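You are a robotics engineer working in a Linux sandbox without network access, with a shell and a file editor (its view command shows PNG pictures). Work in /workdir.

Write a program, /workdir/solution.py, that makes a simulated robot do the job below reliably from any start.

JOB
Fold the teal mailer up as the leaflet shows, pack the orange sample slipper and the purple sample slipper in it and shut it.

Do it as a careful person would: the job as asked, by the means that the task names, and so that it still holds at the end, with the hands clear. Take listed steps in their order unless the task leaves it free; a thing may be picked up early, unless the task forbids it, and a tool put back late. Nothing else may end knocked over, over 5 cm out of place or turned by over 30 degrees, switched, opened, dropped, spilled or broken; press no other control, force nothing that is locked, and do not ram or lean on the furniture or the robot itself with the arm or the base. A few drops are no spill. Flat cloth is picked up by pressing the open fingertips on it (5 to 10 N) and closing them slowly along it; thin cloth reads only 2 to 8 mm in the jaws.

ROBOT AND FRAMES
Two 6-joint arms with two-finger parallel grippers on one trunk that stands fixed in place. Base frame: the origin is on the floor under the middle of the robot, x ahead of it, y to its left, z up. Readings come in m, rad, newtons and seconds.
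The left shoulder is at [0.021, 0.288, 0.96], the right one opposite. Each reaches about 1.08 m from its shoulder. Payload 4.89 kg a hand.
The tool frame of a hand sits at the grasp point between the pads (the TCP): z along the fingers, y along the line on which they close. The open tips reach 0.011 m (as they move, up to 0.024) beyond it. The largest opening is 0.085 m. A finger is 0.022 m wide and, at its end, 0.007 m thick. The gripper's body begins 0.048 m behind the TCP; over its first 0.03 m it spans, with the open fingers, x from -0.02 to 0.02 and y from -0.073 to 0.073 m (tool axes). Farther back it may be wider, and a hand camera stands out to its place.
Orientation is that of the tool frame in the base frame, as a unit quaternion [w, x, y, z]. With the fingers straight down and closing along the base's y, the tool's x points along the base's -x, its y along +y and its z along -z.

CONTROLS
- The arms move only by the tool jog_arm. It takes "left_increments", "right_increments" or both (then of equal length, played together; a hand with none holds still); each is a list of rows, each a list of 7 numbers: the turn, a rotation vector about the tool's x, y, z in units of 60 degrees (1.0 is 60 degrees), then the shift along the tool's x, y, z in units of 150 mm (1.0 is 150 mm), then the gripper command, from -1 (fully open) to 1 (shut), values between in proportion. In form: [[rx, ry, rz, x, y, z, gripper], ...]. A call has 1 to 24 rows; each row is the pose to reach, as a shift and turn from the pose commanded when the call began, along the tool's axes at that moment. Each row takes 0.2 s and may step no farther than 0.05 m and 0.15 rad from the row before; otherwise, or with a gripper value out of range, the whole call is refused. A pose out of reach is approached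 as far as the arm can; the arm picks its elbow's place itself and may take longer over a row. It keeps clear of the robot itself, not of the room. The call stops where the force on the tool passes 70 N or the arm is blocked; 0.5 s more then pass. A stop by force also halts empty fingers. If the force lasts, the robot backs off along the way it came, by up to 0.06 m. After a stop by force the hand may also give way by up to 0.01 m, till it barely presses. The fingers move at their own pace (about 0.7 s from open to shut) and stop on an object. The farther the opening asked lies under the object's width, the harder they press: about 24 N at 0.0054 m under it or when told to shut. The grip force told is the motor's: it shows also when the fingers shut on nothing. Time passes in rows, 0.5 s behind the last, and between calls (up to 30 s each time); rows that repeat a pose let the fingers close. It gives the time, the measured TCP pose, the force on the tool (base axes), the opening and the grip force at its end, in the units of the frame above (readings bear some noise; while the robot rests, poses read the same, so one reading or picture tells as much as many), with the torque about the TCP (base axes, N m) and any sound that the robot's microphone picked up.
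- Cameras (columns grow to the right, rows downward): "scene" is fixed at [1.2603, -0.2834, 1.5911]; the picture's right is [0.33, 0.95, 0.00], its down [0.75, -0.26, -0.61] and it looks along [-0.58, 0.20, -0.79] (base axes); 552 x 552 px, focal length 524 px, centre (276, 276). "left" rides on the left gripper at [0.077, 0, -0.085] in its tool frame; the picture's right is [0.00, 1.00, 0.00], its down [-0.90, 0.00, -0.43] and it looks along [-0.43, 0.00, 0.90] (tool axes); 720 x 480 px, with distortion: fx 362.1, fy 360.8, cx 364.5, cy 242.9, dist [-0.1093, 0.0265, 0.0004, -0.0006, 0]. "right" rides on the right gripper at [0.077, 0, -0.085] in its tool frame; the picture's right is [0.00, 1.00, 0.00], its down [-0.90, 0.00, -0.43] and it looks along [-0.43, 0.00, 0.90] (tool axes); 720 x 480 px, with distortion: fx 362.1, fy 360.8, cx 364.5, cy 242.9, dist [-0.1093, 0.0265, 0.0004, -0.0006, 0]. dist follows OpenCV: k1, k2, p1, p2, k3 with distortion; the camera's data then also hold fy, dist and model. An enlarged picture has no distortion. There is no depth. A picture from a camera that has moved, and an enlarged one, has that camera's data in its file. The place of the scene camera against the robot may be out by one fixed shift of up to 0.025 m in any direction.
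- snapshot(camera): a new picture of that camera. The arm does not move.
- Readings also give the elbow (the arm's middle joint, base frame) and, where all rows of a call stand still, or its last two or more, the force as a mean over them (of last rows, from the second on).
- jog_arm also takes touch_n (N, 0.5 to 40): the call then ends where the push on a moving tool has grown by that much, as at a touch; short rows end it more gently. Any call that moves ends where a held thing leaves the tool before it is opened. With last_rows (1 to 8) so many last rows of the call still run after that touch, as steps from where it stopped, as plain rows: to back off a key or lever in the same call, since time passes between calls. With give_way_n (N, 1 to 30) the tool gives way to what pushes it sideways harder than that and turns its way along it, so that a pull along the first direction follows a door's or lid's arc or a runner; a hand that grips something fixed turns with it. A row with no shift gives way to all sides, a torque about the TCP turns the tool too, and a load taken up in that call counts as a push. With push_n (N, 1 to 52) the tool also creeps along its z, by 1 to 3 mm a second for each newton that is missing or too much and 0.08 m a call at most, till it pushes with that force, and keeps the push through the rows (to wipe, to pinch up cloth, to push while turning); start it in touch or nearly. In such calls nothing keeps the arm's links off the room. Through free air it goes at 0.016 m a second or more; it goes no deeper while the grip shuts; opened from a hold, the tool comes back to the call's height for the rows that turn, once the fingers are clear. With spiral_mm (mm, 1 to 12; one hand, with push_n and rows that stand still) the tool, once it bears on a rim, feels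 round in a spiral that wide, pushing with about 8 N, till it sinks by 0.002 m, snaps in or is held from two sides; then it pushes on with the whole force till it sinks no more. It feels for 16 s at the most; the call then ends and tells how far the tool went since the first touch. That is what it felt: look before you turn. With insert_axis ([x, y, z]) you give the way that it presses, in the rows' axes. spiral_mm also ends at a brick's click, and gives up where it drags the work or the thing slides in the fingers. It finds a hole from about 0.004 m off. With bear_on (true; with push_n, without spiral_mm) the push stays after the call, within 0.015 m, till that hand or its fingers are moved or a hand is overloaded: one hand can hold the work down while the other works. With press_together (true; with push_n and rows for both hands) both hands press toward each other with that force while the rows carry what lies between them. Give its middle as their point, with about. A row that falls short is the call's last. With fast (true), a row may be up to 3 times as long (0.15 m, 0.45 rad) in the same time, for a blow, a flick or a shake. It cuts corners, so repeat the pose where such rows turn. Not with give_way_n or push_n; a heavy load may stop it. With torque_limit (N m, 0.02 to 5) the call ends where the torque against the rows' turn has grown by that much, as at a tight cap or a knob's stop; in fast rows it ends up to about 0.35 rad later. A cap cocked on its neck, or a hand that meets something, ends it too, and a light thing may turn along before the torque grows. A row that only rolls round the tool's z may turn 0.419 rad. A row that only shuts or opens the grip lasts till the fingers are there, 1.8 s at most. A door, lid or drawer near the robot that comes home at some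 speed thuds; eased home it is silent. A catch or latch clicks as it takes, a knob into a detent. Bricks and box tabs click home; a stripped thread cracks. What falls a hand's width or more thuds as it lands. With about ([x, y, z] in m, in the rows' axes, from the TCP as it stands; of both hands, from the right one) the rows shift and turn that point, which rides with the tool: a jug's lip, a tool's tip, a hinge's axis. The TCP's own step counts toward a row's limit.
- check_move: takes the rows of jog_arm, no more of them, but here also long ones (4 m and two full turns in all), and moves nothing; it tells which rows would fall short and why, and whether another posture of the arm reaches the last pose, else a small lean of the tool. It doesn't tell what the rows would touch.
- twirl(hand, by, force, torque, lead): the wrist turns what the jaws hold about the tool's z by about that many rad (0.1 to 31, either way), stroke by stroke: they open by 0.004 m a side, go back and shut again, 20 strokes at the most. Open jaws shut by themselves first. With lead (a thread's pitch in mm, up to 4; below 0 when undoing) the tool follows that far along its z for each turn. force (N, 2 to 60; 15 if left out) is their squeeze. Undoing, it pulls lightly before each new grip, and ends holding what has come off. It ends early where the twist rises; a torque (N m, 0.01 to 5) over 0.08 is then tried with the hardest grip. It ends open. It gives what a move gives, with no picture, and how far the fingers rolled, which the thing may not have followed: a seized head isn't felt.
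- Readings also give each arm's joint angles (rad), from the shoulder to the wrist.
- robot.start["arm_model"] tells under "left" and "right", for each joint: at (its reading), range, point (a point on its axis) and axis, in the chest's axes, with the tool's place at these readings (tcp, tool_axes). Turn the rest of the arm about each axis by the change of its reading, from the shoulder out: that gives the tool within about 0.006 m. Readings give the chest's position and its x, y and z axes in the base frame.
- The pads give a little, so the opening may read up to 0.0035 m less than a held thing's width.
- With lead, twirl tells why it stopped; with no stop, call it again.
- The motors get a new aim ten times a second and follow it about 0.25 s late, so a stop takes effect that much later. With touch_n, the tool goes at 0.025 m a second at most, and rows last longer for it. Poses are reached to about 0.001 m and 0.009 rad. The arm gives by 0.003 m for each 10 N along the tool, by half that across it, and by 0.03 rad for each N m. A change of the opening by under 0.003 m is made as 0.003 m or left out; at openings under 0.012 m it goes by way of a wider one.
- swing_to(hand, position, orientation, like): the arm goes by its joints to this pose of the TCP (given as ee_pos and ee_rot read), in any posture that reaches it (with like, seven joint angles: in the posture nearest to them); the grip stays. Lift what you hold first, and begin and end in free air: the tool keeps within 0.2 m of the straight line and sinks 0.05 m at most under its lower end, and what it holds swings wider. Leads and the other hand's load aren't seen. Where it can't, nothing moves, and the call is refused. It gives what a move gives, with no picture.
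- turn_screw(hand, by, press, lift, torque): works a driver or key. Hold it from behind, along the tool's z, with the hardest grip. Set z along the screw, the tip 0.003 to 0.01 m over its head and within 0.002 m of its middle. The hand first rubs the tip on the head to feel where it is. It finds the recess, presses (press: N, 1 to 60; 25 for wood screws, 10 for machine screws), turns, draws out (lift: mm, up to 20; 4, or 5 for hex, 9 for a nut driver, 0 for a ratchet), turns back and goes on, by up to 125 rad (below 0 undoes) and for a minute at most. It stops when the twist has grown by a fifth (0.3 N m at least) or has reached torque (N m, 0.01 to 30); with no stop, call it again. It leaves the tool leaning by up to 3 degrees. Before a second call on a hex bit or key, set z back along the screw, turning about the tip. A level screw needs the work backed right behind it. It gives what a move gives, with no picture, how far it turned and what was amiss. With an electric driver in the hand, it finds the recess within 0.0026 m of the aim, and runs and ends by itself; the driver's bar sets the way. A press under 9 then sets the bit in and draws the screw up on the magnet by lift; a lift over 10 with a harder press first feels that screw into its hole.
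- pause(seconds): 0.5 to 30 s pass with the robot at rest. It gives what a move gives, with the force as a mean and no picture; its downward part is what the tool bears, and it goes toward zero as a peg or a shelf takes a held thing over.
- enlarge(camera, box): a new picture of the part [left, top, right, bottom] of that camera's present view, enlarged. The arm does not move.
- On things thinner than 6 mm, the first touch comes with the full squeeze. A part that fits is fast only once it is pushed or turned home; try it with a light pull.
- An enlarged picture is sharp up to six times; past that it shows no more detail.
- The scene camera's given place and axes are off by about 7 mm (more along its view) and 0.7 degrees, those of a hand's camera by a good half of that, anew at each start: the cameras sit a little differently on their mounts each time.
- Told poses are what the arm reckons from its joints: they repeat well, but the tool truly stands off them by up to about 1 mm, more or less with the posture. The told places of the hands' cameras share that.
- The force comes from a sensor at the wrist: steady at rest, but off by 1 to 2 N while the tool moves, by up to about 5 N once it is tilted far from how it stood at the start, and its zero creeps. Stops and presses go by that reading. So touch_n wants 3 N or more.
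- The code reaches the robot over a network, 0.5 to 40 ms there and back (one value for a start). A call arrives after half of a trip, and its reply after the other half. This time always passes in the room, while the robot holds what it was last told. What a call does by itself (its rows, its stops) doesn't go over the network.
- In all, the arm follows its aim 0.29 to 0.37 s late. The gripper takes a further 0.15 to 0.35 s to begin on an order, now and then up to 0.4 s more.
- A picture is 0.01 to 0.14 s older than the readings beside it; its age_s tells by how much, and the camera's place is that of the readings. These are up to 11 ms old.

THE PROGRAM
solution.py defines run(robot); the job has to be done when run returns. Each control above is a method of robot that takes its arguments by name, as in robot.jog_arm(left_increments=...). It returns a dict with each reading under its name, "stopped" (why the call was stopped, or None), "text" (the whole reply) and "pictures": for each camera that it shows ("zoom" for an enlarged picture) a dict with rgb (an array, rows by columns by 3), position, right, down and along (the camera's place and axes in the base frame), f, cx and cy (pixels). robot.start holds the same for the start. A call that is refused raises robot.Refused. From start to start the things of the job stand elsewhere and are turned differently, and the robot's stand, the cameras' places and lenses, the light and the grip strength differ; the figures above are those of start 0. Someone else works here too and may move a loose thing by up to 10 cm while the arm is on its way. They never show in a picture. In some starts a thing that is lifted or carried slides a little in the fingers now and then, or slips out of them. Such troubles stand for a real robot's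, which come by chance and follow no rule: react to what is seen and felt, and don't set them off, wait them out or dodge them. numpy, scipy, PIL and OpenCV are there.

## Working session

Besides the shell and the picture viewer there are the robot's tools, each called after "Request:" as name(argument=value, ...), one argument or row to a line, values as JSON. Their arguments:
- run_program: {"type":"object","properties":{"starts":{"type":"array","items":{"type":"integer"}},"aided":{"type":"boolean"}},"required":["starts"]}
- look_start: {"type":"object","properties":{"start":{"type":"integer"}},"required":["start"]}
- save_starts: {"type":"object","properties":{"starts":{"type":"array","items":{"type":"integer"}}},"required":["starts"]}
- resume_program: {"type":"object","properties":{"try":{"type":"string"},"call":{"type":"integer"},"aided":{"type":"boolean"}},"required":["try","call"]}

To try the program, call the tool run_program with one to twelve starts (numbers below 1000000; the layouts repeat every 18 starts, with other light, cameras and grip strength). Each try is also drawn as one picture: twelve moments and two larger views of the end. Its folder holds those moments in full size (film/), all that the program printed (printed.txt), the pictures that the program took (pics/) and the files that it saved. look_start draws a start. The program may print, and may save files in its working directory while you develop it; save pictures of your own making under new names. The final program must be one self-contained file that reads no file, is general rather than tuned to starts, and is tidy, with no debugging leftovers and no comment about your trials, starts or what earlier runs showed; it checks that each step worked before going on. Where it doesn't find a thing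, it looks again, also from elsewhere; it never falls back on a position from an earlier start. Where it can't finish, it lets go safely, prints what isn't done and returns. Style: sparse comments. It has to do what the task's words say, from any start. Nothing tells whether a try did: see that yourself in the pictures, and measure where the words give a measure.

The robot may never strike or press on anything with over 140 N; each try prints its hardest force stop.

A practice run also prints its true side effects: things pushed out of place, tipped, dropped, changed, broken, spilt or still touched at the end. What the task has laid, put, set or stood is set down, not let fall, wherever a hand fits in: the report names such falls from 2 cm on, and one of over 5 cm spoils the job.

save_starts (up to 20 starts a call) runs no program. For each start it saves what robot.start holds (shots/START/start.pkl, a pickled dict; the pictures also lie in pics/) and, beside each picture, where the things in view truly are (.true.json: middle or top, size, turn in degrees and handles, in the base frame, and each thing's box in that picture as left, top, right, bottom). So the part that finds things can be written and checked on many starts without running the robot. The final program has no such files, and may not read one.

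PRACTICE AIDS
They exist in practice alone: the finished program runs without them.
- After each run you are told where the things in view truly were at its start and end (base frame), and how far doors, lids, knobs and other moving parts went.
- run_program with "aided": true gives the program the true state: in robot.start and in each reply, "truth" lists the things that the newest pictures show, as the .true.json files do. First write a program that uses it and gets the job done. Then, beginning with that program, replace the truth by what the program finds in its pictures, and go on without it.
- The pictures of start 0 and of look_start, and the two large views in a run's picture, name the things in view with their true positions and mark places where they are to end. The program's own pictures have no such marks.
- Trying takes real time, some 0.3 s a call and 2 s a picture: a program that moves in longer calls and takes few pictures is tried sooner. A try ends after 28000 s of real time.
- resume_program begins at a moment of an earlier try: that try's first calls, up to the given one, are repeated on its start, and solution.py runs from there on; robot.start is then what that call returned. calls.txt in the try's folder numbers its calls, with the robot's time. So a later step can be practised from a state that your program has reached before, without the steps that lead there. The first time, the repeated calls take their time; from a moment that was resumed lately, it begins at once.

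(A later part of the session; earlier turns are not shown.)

```bash
cd /workdir && for s in 23 24; do grep -B1 -A1 "left the tool" runs/053_start$s/log.txt | grep -v "^--\|TRIAL" | sed 's/\. / /g; s/  */ /g; s/STOP stopped in//; s/(left hand): the held.*/LEFT/; s/MOVED orange sample slipper.*->/M/; s/trial//; s/ | BOX.*tilt 0//' | tr '\n' ';' | sed 's/LEFT;\([^;]*\);/LEFT;\1\n/g' | cut -c1-250; echo; done; cat runs/053_start24/calls.txt | sed -n 12,20p | cut -c1-300
```

```text
#6  L[-291.2 -119.2 16.5] f[0.6 0.5 1.3] w38 ;#7  L[-291.2 -118.9 17.4] f[0.9 0.1 1 ] w41  row 1 LEFT;#8  L[-290.6 -119.6 18 ] f[0.2 0.7 2.1] w45 R[-127.8 -568.8 410.1] f[ 0.5 0.2 -0.3] w85 
 M [437 22 761 -4.] tilt 0;#19  L[-295.3 -102.4 35 ] f[ 0.7 -0.1 0.3] w38  row 2 LEFT;#20  L[-294.6 -102.5 35.6] f[ 0.7 -0.2 0.7] w62 
 M [442 16 792 1.] tilt 24;#28  L[-291.4 -97.8 36.1] f[ 0.7 -0.2 -0.2] w32  row 2 LEFT; M [443 6 798 -2.] tilt 38
#44  L[-285.2 -103.1 21.3] f[ 0.8 -0.2 0.4] w38 ;#45  L[-285 -103.2 37.5] f[ 1.2 -0.3 0.3] w38  row 2 LEFT;#46  L[-285.1 -103 37.7] f[ 0.7 -0.1 0.8] w62 
#62  L[-292.3 -105.5 17.4] f[ 0.5 -0.1 1.1] w38 ;#63  L[-292.2 -105.1 37 ] f[ 0.6 -0.5 -0.2] w38  row 2 LEFT;#64  L[-292.4 -105.6 37.2] f[ 0.7 -0.1 1.1] w62 
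#87  L[-291.1 -108.5 20.8] f[0.4 1.7 4 ] w39 ;#88  L[-290.5 -108.1 41 ] f[1 0.8 3.3] w48  row 2 LEFT;#89  L[-291.3 -108.6 40.4] f[1 1.2 3.7] w62 
#158  L[-255.3 -174.8 2.9] f[-0.5 -0.3 1 ] w41 ;#159  L[-254.7 -175 4.2] f[-0 -0.3 0.5] w46  row 4 LEFT;#160  L[-254.8 -175 3.7] f[-0.9 -0.3 1.7] w40 R[-127.6 -568.5 410.3] f[ 0.2 0.1 -0.4] w85 
#170  L[-263.1 -183 9.8] f[-2.2 0.5 -0.5] w48 ;#171  L[-263 -182.8 10.2] f[-2.2 0.3 -0.5] w44  row 4 LEFT;#172  L[-263 -182.9 10.3] f[-2.2 0.3 -0.7] w44 R[-127.6 -568.5 410.5] f[-0 0.1 -0.2] w85 
#173  L[-263 -183 10.3] f[-2.2 0.3 -0.2] w42  row 4 LEFT;#174  L[-263 -182.9 10.4] f[-2.2 0.6 -0.7] w42 R[-127.6 -568.5 410.5] f[-0 0.1 -0.2] w85 
#175  L[-262.6 -183.7 10.8] f[-2.2 0.5 -0.3] w43  row 4 LEFT;#176  L[-262.8 -183.5 10.5] f[-2.2 0.3 -0.3] w39 R[-127.6 -568.5 410.5] f[-0 0.1 -0.3] w85 
#186  L[-271 -149.7 3.5] f[-0 -0.1 1.2] w48 ;#187  L[-271.2 -149.7 3 ] f[-0 -0.1 0.9] w45  row 4 LEFT;#188  L[-270.6 -150.3 3.9] f[0.4 0.1 0.3] w52 R[-127.6 -568.5 410.5] f[-0.1 0.1 0.1] w85  row 2 LEFT
#189  L[-270.5 -150.2 2.7] f[-0.2 0.2 3.7] w82 ;#194  L[-274.3 -149.9 9.6] f[-2.1 0.8 -0.5] w48 ;#195  L[-274.4 -149.8 9.8] f[-2.4 0.7 -0.5] w45  row 4 LEFT;#196  L[-274.4 -149.8 9.8] f[-2.6 1 -0.4] w45 R[-127.6 -568.4 410.5] f[ 0.1 0.3 -0.1] w85 
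#198  L[-274.8 -149.7 10.2] f[-2.2 0.5 -0.2] w40 ;#199  L[-274.7 -150.1 10.8] f[-2.3 0.5 -0.9] w42  row 3 LEFT;#200  L[-274.6 -149.7 10.8] f[-2.3 0.5 -0.7] w38 R[-127.6 -568.5 410.5] f[ 0 0.3 -0.1] w85 
#219  L[-288.1 -123.8 10.1] f[-2 0.6 0 ] w82 ;#220  L[-287.4 -124.4 10.4] f[-2.4 0.8 1.3] w53  row 4 LEFT;#221  L[-288.4 -123.2 10.4] f[-2.3 0.8 0.5] w48 R[-127.6 -568.5 410.5] f[-0.4 0.2 0.2] w85 
 M [435 23 761 4.] tilt 0;#225  L[-286 -119.8 29.9] f[-2.3 0.8 0.4] w40  row 5 LEFT;#226  L[-285.9 -120.6 30.5] f[-2.3 0.7 0.1] w83 
#253  L[-299.2 -96.9 3.4] f[-0 0.3 0.9] w82 ;#254  L[-299.4 -96.8 5.2] f[-0.3 0 0.7] w57  row 4 LEFT;#255  L[-299.5 -97 3.9] f[-0.9 0.1 3.6] w46 R[-127.7 -568.6 410.5] f[-0.4 -0 0.1] w85 

#16  L[-403.1 42 18.2] f[-1.3 -0.9 4.2] w62 ;#17  L[-403.2 41.6 16.7] f[-1.1 0.4 2 ] w40  row 4 LEFT;#18  L[-403.1 41.4 16.8] f[-0.5 -0.2 1 ] w41 R[ -56.5 -447.5 410.9] f[ 0 -0.1 0 ] w85  row 4 LEFT
#19  L[-402.8 41.3 16.6] f[-0.3 -0.2 0.1] w62 ;#54  L[-402.3 40.4 17.8] f[-0.3 -0.1 0.2] w39 ;#55  L[-402.4 40.8 18.4] f[-0.1 -0.5 0.1] w43  row 4 LEFT;#56  L[-402.6 41 17.7] f[-0.8 -0.2 -0.6] w37 R[ -56.5 -447.5 410.9] f[-0.1 -0.2 0.6] w85 
#171  L[-338.2 -15.7 3.9] f[-0.4 -0 0.2] w39 ;#172  L[-338.3 -15.4 24.1] f[-0.4 0.2 -0.3] w41  row 2 LEFT;#173  L[-338.3 -15.3 23.4] f[-0.2 0.2 0.4] w82 
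 M [484 133 761 -3.] tilt 0;#185  L[-341.4 -21.9 30.3] f[-0.3 2.2 1.8] w32  row 5 LEFT;#186  L[-341.5 -21.2 30.3] f[0.2 1.7 2.2] w82 
#191  L[-384.1 23.6 3.3] f[-0.6 -0.1 0.7] w46 ;#192  L[-384.2 23.4 3.5] f[-0.3 -0 0.1] w49  row 4 LEFT;#193  L[-384.2 23.5 3.3] f[-0.5 0.6 1.8] w43 R[ -56.4 -447.7 411.1] f[-0.1 -0.4 0.7] w85 
#204  L[-367.1 -0.3 10.8] f[-0.2 1.7 3.2] w47 ;#205  L[-366.7 0 9.8] f[-0.2 1.5 2.6] w46  row 4 LEFT;#206  L[-366.6 -0.4 10.2] f[-0.3 1.7 2 ] w47 R[ -56.4 -447.5 411.2] f[ 0.4 -0.2 0.8] w85 
#207  L[-366.2 -1 10.9] f[-0.3 1.8 1.9] w51  row 4 LEFT;#208  L[-366.7 -0.8 10.2] f[-0 1.5 2.6] w46 R[ -56.4 -447.6 411.2] f[ 0.4 -0.2 0.8] w85 
#209  L[-366.6 -0.8 31.2] f[-0.2 1.5 1.5] w48  row 2 LEFT;#210  L[-366.8 -0 30.7] f[0.1 1.7 1.9] w82 
#214  L[-391.7 26.1 2.9] f[ 0.1 -0.5 0.3] w82 ;#215  L[-391.8 25.9 4.1] f[-0.4 -0 0.3] w51  row 4 LEFT;#216  L[-392 25.9 4.4] f[-0.2 0 0.7] w57 R[ -56.4 -447.5 411.1] f[ 0.1 -0.5 0.8] w85  row 4 LEFT
#217  L[-392.1 25.7 2.3] f[ 0.2 -0.1 0.3] w82 ;#243  L[-398.2 35.6 9.7] f[0.1 1.5 1.7] w82 ;#244  L[-397.4 35.8 10.7] f[-0.4 1.8 2.9] w53  row 4 LEFT;#245  L[-397.7 35.9 10.5] f[0.2 1.9 3 ] w47 R[ -56.4 -447.7 411.2] f[ 0.2 -0.4 0.8] w85 
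#246  L[-397.2 35.6 11.4] f[-0.1 2 2.1] w50  row 4 LEFT;#247  L[-397.5 35.6 11.2] f[1.2 0.8 4.1] w46 R[ -56.4 -447.7 411.2] f[ 0.2 -0.4 0.8] w85 
#257  L[-409 47.9 3.5] f[-0.3 -0 0.8] w46 ;#258  L[-408.7 47.8 4.3] f[-0.2 0.2 0.1] w46  row 4 LEFT;#259  L[-409 47.9 4 ] f[-0.4 0.1 1.7] w54 R[ -56.4 -447.4 411.2] f[ 0.2 -0.4 0.6] w85  row 4 LEFT
#260  L[-408.9 48.1 2.9] f[-0.3 -0.1 2.5] w82 ;#264  L[-408.3 45.3 9.7] f[0.2 1.7 2.1] w82 ;#265  L[-408.8 45.5 10.6] f[0.3 1.8 3.1] w51  row 4 LEFT;#266  L[-408.9 45.7 10.4] f[0.9 1.5 3.3] w46 R[ -56.4 -447.5 411.2] f[-0.1 -0.4 1.1] w85 

12 22.8 s jog_arm
13 23.9 s jog_arm
14 25.4 s jog_arm
15 26.2 s jog_arm
16 27.3 s jog_arm
17 29.9 s jog_arm
18 31.9 s jog_arm
19 33.3 s jog_arm
20 34.4 s jog_arm
```

```bash
cd /workdir && wc -l src/*.py && ls dev
```

```text
  283 src/a_geometry.py
  220 src/b_motion.py
  166 src/c_paths.py
  151 src/d_views.py
  262 src/e_fit.py
  188 src/f_sight.py
  289 src/g_steps.py
  125 src/h_plan.py
  109 src/i_pack.py
  134 src/j_job.py
 1927 total
__pycache__
a.py
aided.py
build.py
corners.pkl
d.sh
data.py
devtools.py
dry.py
dry2.py
ed.py
hands.py
l.sh
lay.py
lib0.py
mont.py
old_e_steps.py
p1.py
rec.py
s_grip.py
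s_pack.py
s_probe.py
stance.py
steps.py
t1.py
t2.py
t3.py
t4.py
t5.py
t6.py
t7.py
v1.py
v2.py
v3.py
vis0.py
```

```bash
cd /workdir && cat src/a_geometry.py src/b_motion.py
```

```text
"""Folds the teal mailer, packs both slippers in it and shuts it. Lengths are in mm, angles in degrees."""
import contextlib
import copy

import cv2
import numpy as np
from scipy.spatial.distance import cdist
from scipy.spatial.transform import Rotation

UP = np.array([0.0, 0.0, 1.0])
HANDS = ("left", "right")
OTHER = {"left": "right", "right": "left"}
SIGN = {"left": -1, "right": 1}
SLIPPERS = ("orange", "purple")


class Trouble(Exception):
    """A step did not go as it should."""


def sin(a):
    return np.sin(np.radians(a))


def cos(a):
    return np.cos(np.radians(a))


def bearing(v):
    return np.degrees(np.arctan2(v[1], v[0]))


def wrap(a, period=360):
    return (a + period / 2) % period - period / 2


def length(v):
    return np.linalg.norm(v, axis=-1)


def unit(v):
    return v / np.maximum(length(v), 1e-9)[..., None]


def heading(a):
    return np.array([cos(a), sin(a), 0.0])


def turn(axis, a):
    return Rotation.from_rotvec(np.radians(a) * np.asarray(axis, float)).as_matrix()


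def frame(origin, axes=np.eye(3)):
    T = np.eye(4)
    T[:3, :3], T[:3, 3] = axes, origin
    return T


def apply(T, points):
    return np.asarray(points, float) @ T[:3, :3].T + T[:3, 3]


def placed(x, y, z, yaw):
    return frame([x, y, z], turn(UP, yaw))


def yaw_of(T):
    return bearing(T[:, 0])


def apart(A, B):
    """How far two level frames differ, with each degree counted as 2 mm."""
    return length((A - B)[:3, 3]) + 2 * abs(wrap(yaw_of(A) - yaw_of(B)))


def grid(*axes):
    return np.stack(np.meshgrid(*axes, indexing="ij"), -1)


# The mailer's own frame: x along its long side, y towards the lid, z up from the table.
CARD = 3.0
HALF_X, HALF_Y = 100.5, 67.6
WALL, EAR_X, WING_X, TUCK_Y = 64.7, 97.3, 89.5, 264.0
LID_Y = HALF_Y + WALL
SIDE, STRIP, INNER = 65.1, 6.9, 62.2


def blank():
    """Each panel of the flat blank: its parent, a point on its crease, the way it extends, its outline."""
    def band(x, y0, y1):
        return [(-x, y0), (x, y0), (x, y1), (-x, y1)]

    corner = [(61.3 + 22 * cos(a), 300 + 22 * sin(a)) for a in (0, 30, 60, 90)]
    tuck = [(83.3, TUCK_Y)] + corner
    panels = {
        "base": (None, None, None, band(HALF_X, -HALF_Y, HALF_Y)),
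        "front": ("base", (0, -HALF_Y), 270, band(EAR_X, -LID_Y, -HALF_Y)),
        "back": ("base", (0, HALF_Y), 90, band(EAR_X, HALF_Y, LID_Y)),
        "lid": ("back", (0, LID_Y), 90, band(WING_X, LID_Y, TUCK_Y)),
        "tuck": ("lid", (0, TUCK_Y), 90, tuck + [(-x, y) for x, y in tuck[::-1]]),
    }
    ear = [(EAR_X, 70.5), (157, 70.5), (160.5, 74), (160.5, 114.5), (134, 128), (EAR_X, 130.5)]
    wing = [(WING_X, 135.5), (100, 137.5), (112, 146), (122, 156), (133, 171), (144, 191), (144, 237.5),
            (WING_X, 256.5)]
    a, b, c = HALF_X + SIDE, HALF_X + SIDE + STRIP, HALF_X + SIDE + STRIP + INNER
    for sx, s in ((1, "right"), (-1, "left")):
        for name, parent, crease, outline in (
                ("front ear", "front", EAR_X, [(x, -y) for x, y in ear]),
                ("back ear", "back", EAR_X, ear),
                ("wing", "lid", WING_X, wing),
                ("wall", "base", HALF_X, [(HALF_X, -69), (a, -69), (a, 69), (HALF_X, 69)]),
                ("strip", s + " wall", a, [(a, -64.7), (b, -64.7), (b, 64.7), (a, 64.7)]),
                ("inner", s + " strip", b, [(b, -64.5), (c, -61.5), (c, 61.5), (b, 64.5)])):
            panels[f"{s} {name}"] = (parent, (sx * crease, 0), 90 - 90 * sx, [(sx * x, y) for x, y in outline])
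    for name, (parent, crease, out, outline) in panels.items():
        outline = np.array(outline, float)
        if cv2.contourArea(outline.astype(np.float32), True) < 0:
            outline = outline[::-1]
        panels[name] = (parent, crease, out, outline)
    return panels


PANELS = blank()


def panel_frames(folds):
    """Where each panel of the flat blank goes when the creases stand at these angles."""
    frames = {}
    for name, (parent, crease, out, _) in PANELS.items():
        if parent is None:
            frames[name] = np.eye(4)
            continue
        R, pivot = turn(heading(out - 90), folds.get(name, 0)), np.r_[crease, CARD / 2]
        frames[name] = frames[parent] @ frame(pivot - R @ pivot, R)
    return frames


def outside(outline, xy):
    """How far points lie outside a convex, anticlockwise outline."""
    edge = np.roll(outline, -1, 0) - outline
    normal = unit(np.c_[edge[:, 1], -edge[:, 0]])
    return (xy @ normal.T - (normal * outline).sum(1)).max(-1)


def card_distance(points, frames, skip=()):
    nearest = np.full(points.shape[:-1], np.inf)
    for name, T in frames.items():
        if name not in skip:
            p = (points - T[:3, 3]) @ T[:3, :3]
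            along, across = outside(PANELS[name][3], p[..., :2]), np.abs(p[..., 2] - CARD / 2) - CARD / 2
            nearest = np.minimum(nearest, np.hypot(np.maximum(along, 0), np.maximum(across, 0)))
    return nearest


def card_outline(folds):
    """Points along the edges of all panels."""
    edges = {name: np.linspace(outline, np.roll(outline, 1, 0), 2, endpoint=False).reshape(-1, 2)
             for name, (*_, outline) in PANELS.items()}
    return np.vstack([apply(T, np.c_[edges[name], np.zeros(len(edges[name]))])
                      for name, T in panel_frames(folds).items()])


# A hand's pose is six numbers and the opening: the fingertips' middle, the lean of the hand's
# body from upright along x and y, and the bearing of its camera side.
def pose(tip, camera, lean=0, towards=0, width=0):
    return np.r_[tip, lean * cos(towards), lean * sin(towards), camera, width]


def moved(p, shift=(0, 0, 0), width=None):
    p = np.array(p, float)
    p[..., :3] += shift
    if width is not None:
        p[..., 6] = width
    return p


def carried(T, p):
    """The same poses with the frame T, which stands level, applied to them."""
    p = np.array(p, float)
    p[..., :3] = apply(T, p[..., :3])
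    p[..., 3:5] = p[..., 3:5] @ T[:2, :2].T
    p[..., 5] += yaw_of(T)
    return p


def tool_axes(p):
    p = np.asarray(p, float)
    c, s, o = cos(p[..., 5]), sin(p[..., 5]), np.zeros(p.shape[:-1])
    upright = np.stack([np.stack([c, s, o], -1), np.stack([s, -c, o], -1), np.stack([o, o, o - 1], -1)], -1)
    lean = np.radians(np.stack([-p[..., 4], p[..., 3], o], -1))
    return Rotation.from_rotvec(lean.reshape(-1, 3)).as_matrix().reshape(upright.shape) @ upright


def backed(p, distance):
    return moved(p, -distance * tool_axes(p)[..., 2])


def pose_from_axes(tip, R, width):
    up = -R[:, 2]
    lean, towards = np.degrees(np.arctan2(np.hypot(*up[:2]), up[2])), bearing(up)
    return pose(tip, bearing(turn(heading(towards + 90), -lean) @ R[:, 0]), lean, towards, width)


def finger_length(width):
    """How far the fingertips reach beyond the TCP; they swing forward as they close."""
    return np.sqrt(57.5 ** 2 - (width / 2 - 5.7) ** 2) - 33


def tcp_of(p):
    R = tool_axes(p)
    return p[..., :3] - R[..., 2] * finger_length(p[..., 6])[..., None], R


def resample(path, step=8.0, degrees=4.0):
    path = np.asarray(path, float)
    out = [path[:1]]
    for a, b in zip(path[:-1], path[1:]):
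        n = int(np.ceil(max(length(b[:3] - a[:3]) / step, length(b[3:6] - a[3:6]) / degrees, 1)))
        out.append(a + (b - a) * (np.arange(1, n + 1) / n)[:, None])
    return np.concatenate(out)


def hand_spheres(width):
    """Balls that cover a hand, in its tool frame: x, y, z, radius."""
    y, z, shut = width / 2, finger_length(width), 1 - width / 85
    knuckle = np.array([0, 62 - 7 * shut, -87 + 24 * shut, 10])
    elbow = np.array([0, y + 24, z - 51, 10])
    half = [elbow, knuckle, (elbow + knuckle) / 2, (0, 40, -80, 12)]
    for x in (-1, 1):
        half += [(7 * x, y + 3, z - 4, 4.3), (6 * x, y + 3.5, z - 11, 5.3), (4 * x, y + 6, z - 21, 8),
                 (4 * x, y + 6, z - 32, 8), (11 * x, y + 7, z - 44, 9), (11 * x, (y + 20) / 2, z / 2 - 61, 9)]
    half = np.array(half, float)
    body = [(0, 0, -96, 34), (0, 0, -122, 42), (0, 0, -150, 43), (0, 0, -178, 43), (0, 0, -208, 43),
            (0, 0, -242, 46), (0, 0, -270, 46), (80, 0, -100, 25), (52, 0, -112, 14), (-43, 0, -91, 19),
            (-43, 0, -112, 19)]
    return np.concatenate([half, half * [1, -1, 1, 1], body])


class Arm:
    """Closed-form kinematics of one arm, elbow up."""

    def __init__(self, model, chest):
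        p = np.array(model["point"]) * 1000
        across = np.array(model["axis"][1])
        self.base = chest + p[0]
        self.shoulder_side, self.elbow_side, self.wrist_side = (p[[1, 3, 5]] - p[0]) @ across
        flat = p - np.outer((p - p[0]) @ across, across)
        self.upper, self.fore = length(flat[3] - flat[1]), length(flat[4] - flat[3])
        self.link = np.array(model["axis"][5]) @ (p[6] - p[5]) * np.sign(model["axis"][0][2]) * -1
        self.hand = (np.array(model["tcp"]) * 1000 - p[5]) @ np.array(model["tool_axes"][2])
        self.load = np.zeros((0, 4))

    def solve(self, p):
        """The reach to spare, the wrist's roll and the balls that cover arm and hand at these poses."""
        p = np.atleast_2d(p)
        tcp, R = tcp_of(p)
        wrist = tcp - self.hand * R[..., 2]
        d = wrist - self.base
        a = np.arctan2(d[:, 1], d[:, 0]) - np.arcsin(np.clip(self.wrist_side / length(d[:, :2]), -1, 1))
        ahead, across = np.c_[np.cos(a), np.sin(a), 0 * a], np.c_[-np.sin(a), np.cos(a), 0 * a]
        link = unit(np.cross(R[..., 2], across))
        corner = wrist - self.link * link
        f, h = ((corner - self.base) * ahead).sum(1), corner[:, 2] - self.base[2]
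        span = np.hypot(f, h)
        rise = np.arctan2(h, f) + np.arccos(np.clip(
            (self.upper ** 2 + span ** 2 - self.fore ** 2) / (2 * self.upper * span), -1, 1))
        elbow = self.base + self.upper * (ahead * np.cos(rise)[:, None] + UP * np.sin(rise)[:, None])
        roll = np.degrees(np.arctan2((link * R[..., 1]).sum(1), -(link * R[..., 0]).sum(1)))
        shoulder, inner = across * self.shoulder_side, across * self.elbow_side
        end = corner - across * (self.wrist_side - self.elbow_side)
        links = [(self.base + shoulder * 1.1, elbow + shoulder * 1.1, 6, 62), (elbow + inner, end, 8, 52),
                 (end - shoulder * 0.1, corner, 3, 47), (corner - 15 * link, wrist, 3, 47),
                 (self.base + shoulder * 1.2, elbow + shoulder * 1.2, 2, 68)]
        balls = [np.c_[u + (v - u) * t, np.full(len(p), r)] for u, v, n, r in links for t in np.linspace(0, 1, n)]
        widths, index = np.unique(np.round(p[:, 6] / 3) * 3, return_inverse=True)
        hand = np.array([np.vstack([hand_spheres(min(w, 85)), self.load]) for w in widths])[index]
        hand[..., :3] = tcp[:, None] + hand[..., :3] @ R.transpose(0, 2, 1)
        beside = hand[..., :3] - (self.base + shoulder * 1.1)[:, None]
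        along = unit(elbow - self.base)[:, None]
        beside -= along * (beside * along).sum(-1, keepdims=True).clip(0, self.upper)
        spare = np.minimum.reduce([self.upper + self.fore - span, span - 165, length(d[:, :2]) - 228,
                                   (length(beside) - hand[..., 3]).min(1) - 104])
        return spare, roll, np.concatenate([hand, np.stack(balls, 1)], 1)
from a_geometry import *


SLIPPER_HALF = np.array([69.5, 27.5])
LEAFLET_WIDTH, LEAFLET_HEIGHT, LEAFLET_SLOPE = 420.0, 265.0, 62.0
TABLE_WIDTH = 770.0


def slipper_gap(T, points):
    p = np.abs((points - T[:3, 3]) @ T[:3, :3] - [0, 0, 21]) - [*SLIPPER_HALF - 12, 9]
    return length(p.clip(0)) - 12


def gap_between(balls, others):
    balls, others = balls.reshape(-1, 4), others.reshape(-1, 4)
    return (cdist(balls[:, :3], others[:, :3]) - others[:, 3] - balls[:, 3:]).min()


class World:
    """What is known of the table and the things on it. The leaflet's frame lies under its front edge."""

    def __init__(self):
        self.box, self.folds = np.eye(4), dict.fromkeys(PANELS, 0.0)
        self.leaflet, self.corner, self.slippers = None, None, {}

    @property
    def table(self):
        return self.box[2, 3]

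    def packed(self, name):
        x, y, z = (np.linalg.inv(self.box) @ self.slippers[name])[:3, 3]
        return abs(x) < 35 and abs(y) < 50 and z < 20

    def move_box(self, box):
        for name in filter(self.packed, self.slippers):
            self.slippers[name] = box @ np.linalg.inv(self.box) @ self.slippers[name]
        self.box = box

    def room_distance(self, points):
        p = apply(np.linalg.inv(self.leaflet), points)
        face = p[..., 2] * cos(LEAFLET_SLOPE) - p[..., 1] * sin(LEAFLET_SLOPE)
        leaflet = np.hypot(np.maximum(np.maximum(face, p[..., 2] - LEAFLET_HEIGHT), -p[..., 1]).clip(0),
                           (np.abs(p[..., 0]) - LEAFLET_WIDTH / 2).clip(0))
        wall = TABLE_WIDTH + 20 - apply(np.linalg.inv(self.corner), points)[..., 1]
        beam = np.hypot((points[..., 0] - 180).clip(0), (points[..., 2] - 810).clip(0))
        post = length(points[..., :2] - [20, 0]) - 35
        return np.minimum.reduce([leaflet, wall, beam, post])

    def slipper_distance(self, points, skip=()):
        return np.minimum.reduce([np.full(points.shape[:-1], 1e3)] + [
            slipper_gap(T, points) for name, T in self.slippers.items() if name not in skip])

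    def things_distance(self, points, folds=None, skip=()):
        nearest = np.minimum(points[..., 2] - self.table, self.slipper_distance(points, skip))
        local = apply(np.linalg.inv(self.box), points)
        near = length(local - [0, 40, 0]) < 400
        if "box" not in skip:
            nearest[near] = np.minimum(nearest[near], card_distance(local[near], panel_frames(folds or self.folds), skip))
        return nearest

    def support(self, points):
        """How far points lie inside the table's free edges."""
        return apply(np.linalg.inv(self.corner), points)[..., :2].min(-1)


class Motion:
    """Moves the hands. Poses are given in the base frame."""

    def __init__(self, robot):
        self.robot, self.reading, self.world = robot, robot.start, World()
        chest = np.array(robot.start["chest position"]) * 1000
        self.arms = {h: Arm(robot.start["arm_model"][h], chest) for h in HANDS}
        self.aim = {h: self.measured(h) for h in HANDS}
        self.random, self.clicks = np.random.default_rng(0), 0

    def call(self, name, **arguments):
        reply = getattr(self.robot, name)(**arguments)
        self.clicks += reply["text"].partition("heard")[2].count("click")
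        if "left_ee_pos" in reply:
            self.reading = reply
        return reply

    def tool(self, h):
        w, x, y, z = self.reading[h + "_ee_rot"]
        return frame(np.array(self.reading[h + "_ee_pos"]) * 1000, Rotation.from_quat([x, y, z, w]).as_matrix())

    def width(self, h):
        return float(np.clip(self.reading[h + "_width"] * 1000, 0, 85))

    def measured(self, h):
        T, width = self.tool(h), self.width(h)
        return pose_from_axes(T[:3, 3] + T[:3, 2] * finger_length(width), T[:3, :3], width)

    def force(self, h):
        return np.array(self.reading.get(h + "_mean force", self.reading[h + "_ft_force"]))

    def rows(self, paths, step, degrees):
        """Cuts the hands' paths, which have as many poses each, into rows of like timing."""
        full = {}
        for h, path in paths.items():
            full[h] = np.vstack([self.aim[h], path])
            full[h][:, 5] = np.unwrap(full[h][:, 5], period=360)
        counts = 1
        for path in full.values():
            shift, turned = np.diff(tcp_of(path)[0], axis=0), np.diff(path[:, 3:6], axis=0)
            angle = length(turned[:, :2]) + np.abs(turned[:, 2])
            counts = np.maximum(counts, np.ceil(np.maximum(length(shift) / step, angle / degrees) - 1e-6))
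        return {h: np.concatenate([a + (b - a) * (np.arange(1, n + 1) / n)[:, None]
                                   for a, b, n in zip(path[:-1], path[1:], counts)]) for h, path in full.items()}

    def play(self, paths, step=40, degrees=7.5, rest=0, loose=False, **options):
        """Runs the paths and tells whether a touch ended them. With loose, what slides out of the fingers may go."""
        rows = {h: np.vstack([r] + [r[-1]] * rest) for h, r in self.rows(paths, step, degrees).items()}
        for first in range(0, len(rows[next(iter(rows))]), 24):
            increments = {}
            for h in rows:
                part = rows[h][first:first + 24]
                (tcp, R), (tcp0, R0) = tcp_of(part), tcp_of(self.aim[h])
                increments[h + "_increments"] = np.c_[
                    Rotation.from_matrix(R0.T @ R).as_rotvec() / (np.pi / 3), (tcp - tcp0) @ R0 / 150,
                    np.clip(1 - 2 * part[:, 6] / 85, -1, 1)].tolist()
            reply = self.call("jog_arm", **increments, **options)
            self.aim.update({h: r[first:first + 24][-1] for h, r in rows.items()})
            why = reply["stopped"] or "out of reach" * ("out of reach" in reply["text"])
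            if why:
                wanted = dict(self.aim)
                for h in HANDS:
                    self.adopt(h)
                if "as much as was asked" in why:
                    return True
                if not (loose and "left the tool" in why):
                    raise Trouble(f"a move was stopped ({why})")
                return self.play({h: rows[h][-1:] if h in rows else wanted[h][None] for h in HANDS}, step, degrees, rest)
        return False

    def adopt(self, h):
        """Takes the place where the hand stands for the one that it was sent to."""
        p, width = self.measured(h), self.aim[h][6]
        self.aim[h] = moved(p, tool_axes(p)[:, 2] * (finger_length(width) - finger_length(p[6])), width)

    def go(self, h, *path, **options):
        return self.play({h: np.vstack(path)}, **options)

    def shift(self, h, by=(0, 0, 0), width=None, **options):
        return self.go(h, moved(self.aim[h], by, width), **options)

    def clearance(self, h, path, other=None, folds=None, skip=(), blunt=False):
        """For each pose: the least room left round the arm, in mm; negative if it cannot be taken."""
        spare, roll, balls = self.arms[h].solve(path)
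        centres, radii = balls[..., :3], balls[..., 3]
        theirs = self.arms[OTHER[h]].solve(self.aim[OTHER[h]] if other is None else other)[2][0]
        arms = (cdist(centres.reshape(-1, 3), theirs[:, :3]) - theirs[:, 3]).min(1).reshape(radii.shape)
        room = self.world.room_distance(centres) - radii
        things = self.world.things_distance(centres, folds, skip) - radii
        if blunt:
            things[radii < 8.5] += 15
        return np.minimum.reduce([room.min(1) - 10, things.min(1), (arms - radii).min(1) - 10, spare,
                                  (171 - np.abs(roll)) * 3])

    def ease(self, h, path, skip=()):
        """Like clearance, but without regard to the mailer and the other arm."""
        spare, roll, balls = self.arms[h].solve(path)
        centres = balls[..., :3]
        room = np.minimum(self.world.room_distance(centres) - 15, self.world.slipper_distance(centres, skip))
        return np.minimum.reduce([(room - balls[..., 3]).min(1), spare - 8, (166 - np.abs(roll)) * 3])

    def route(self, h, goal, skip=(), margin=22):
        """Finds a way through free air: back out, cross over at some height, and go in."""
        start = self.aim[h]
        ends = self.clearance(h, np.vstack([start, goal]), skip=skip)
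        if ends[1] < -6:
            raise Trouble(f"the {h} hand has no room at its goal")

        def legs(p, height, along_tool, out):
            way = -tool_axes(p)[:, 2] if along_tool else UP
            rise = max(self.world.table + height - p[2], 0)
            first = moved(p, way * min(rise / way[2], out))
            return [first, moved(first, UP * max(self.world.table + height - first[2], 0))]

        def candidates():
            for height in (0, 45, 100, 160, 230, 300):
                for a, b in ((0, 0), (1, 1), (0, 1), (1, 0))[:4 if height else 1]:
                    yield legs(start, height, a, 90), legs(goal, height, b, 90), None
            for _ in range(150):
                height, a, b = self.random.uniform(20, 330), *self.random.integers(0, 2, 2)
                first, last = (legs(p, height, k, self.random.uniform(20, 150)) for p, k in ((start, a), (goal, b)))
                for leg in (first, last):
                    leg[1] = moved(leg[1], np.r_[self.random.normal(0, 50, 2), 0])
                yield first, last, np.r_[self.random.normal(0, 80, 2), self.random.uniform(0, 60)]

        best, near = (-np.inf, None), wrap(goal[5] - start[5])
        for first, last, detour in candidates():
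            for turned in (near, near - 360 * np.sign(near)):
                tail = np.vstack([last[::-1], goal])
                tail[:, 5] = start[5] + turned
                middle = (first[1] + tail[0]) / 2
                if detour is not None:
                    middle = moved(middle, detour) * [1, 1, 1, 0.3, 0.3, 1, 1]
                way = np.vstack([start, *first, middle, tail])
                dense = resample(way, 12, 6)
                if np.abs(self.arms[h].solve(dense)[1]).max() > 174:
                    continue
                gone = np.r_[0, np.cumsum(length(np.diff(dense[:, :6], axis=0)))]
                need = np.minimum(margin, np.minimum(ends[0] + 0.15 * gone, ends[1] + 0.15 * (gone[-1] - gone)) - 3)
                score = (self.clearance(h, dense, skip=skip) - need).min()
                if score > best[0]:
                    best = score, way
                break
            if best[0] >= 0:
                break
        if best[0] < -margin / 2:
            raise Trouble(f"no free way for the {h} hand")
        way = best[1]
        return resample(way[np.r_[True, length(np.diff(way, axis=0)) > 1e-6]], 1e9, 90)

    def travel(self, h, goal, skip=()):
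        self.go(h, self.route(h, goal, skip), rest=1)
        if length(tcp_of(self.measured(h))[0] - tcp_of(self.aim[h])[0]) > 3:
            self.adopt(h)
            self.go(h, goal, step=10, rest=1)
```

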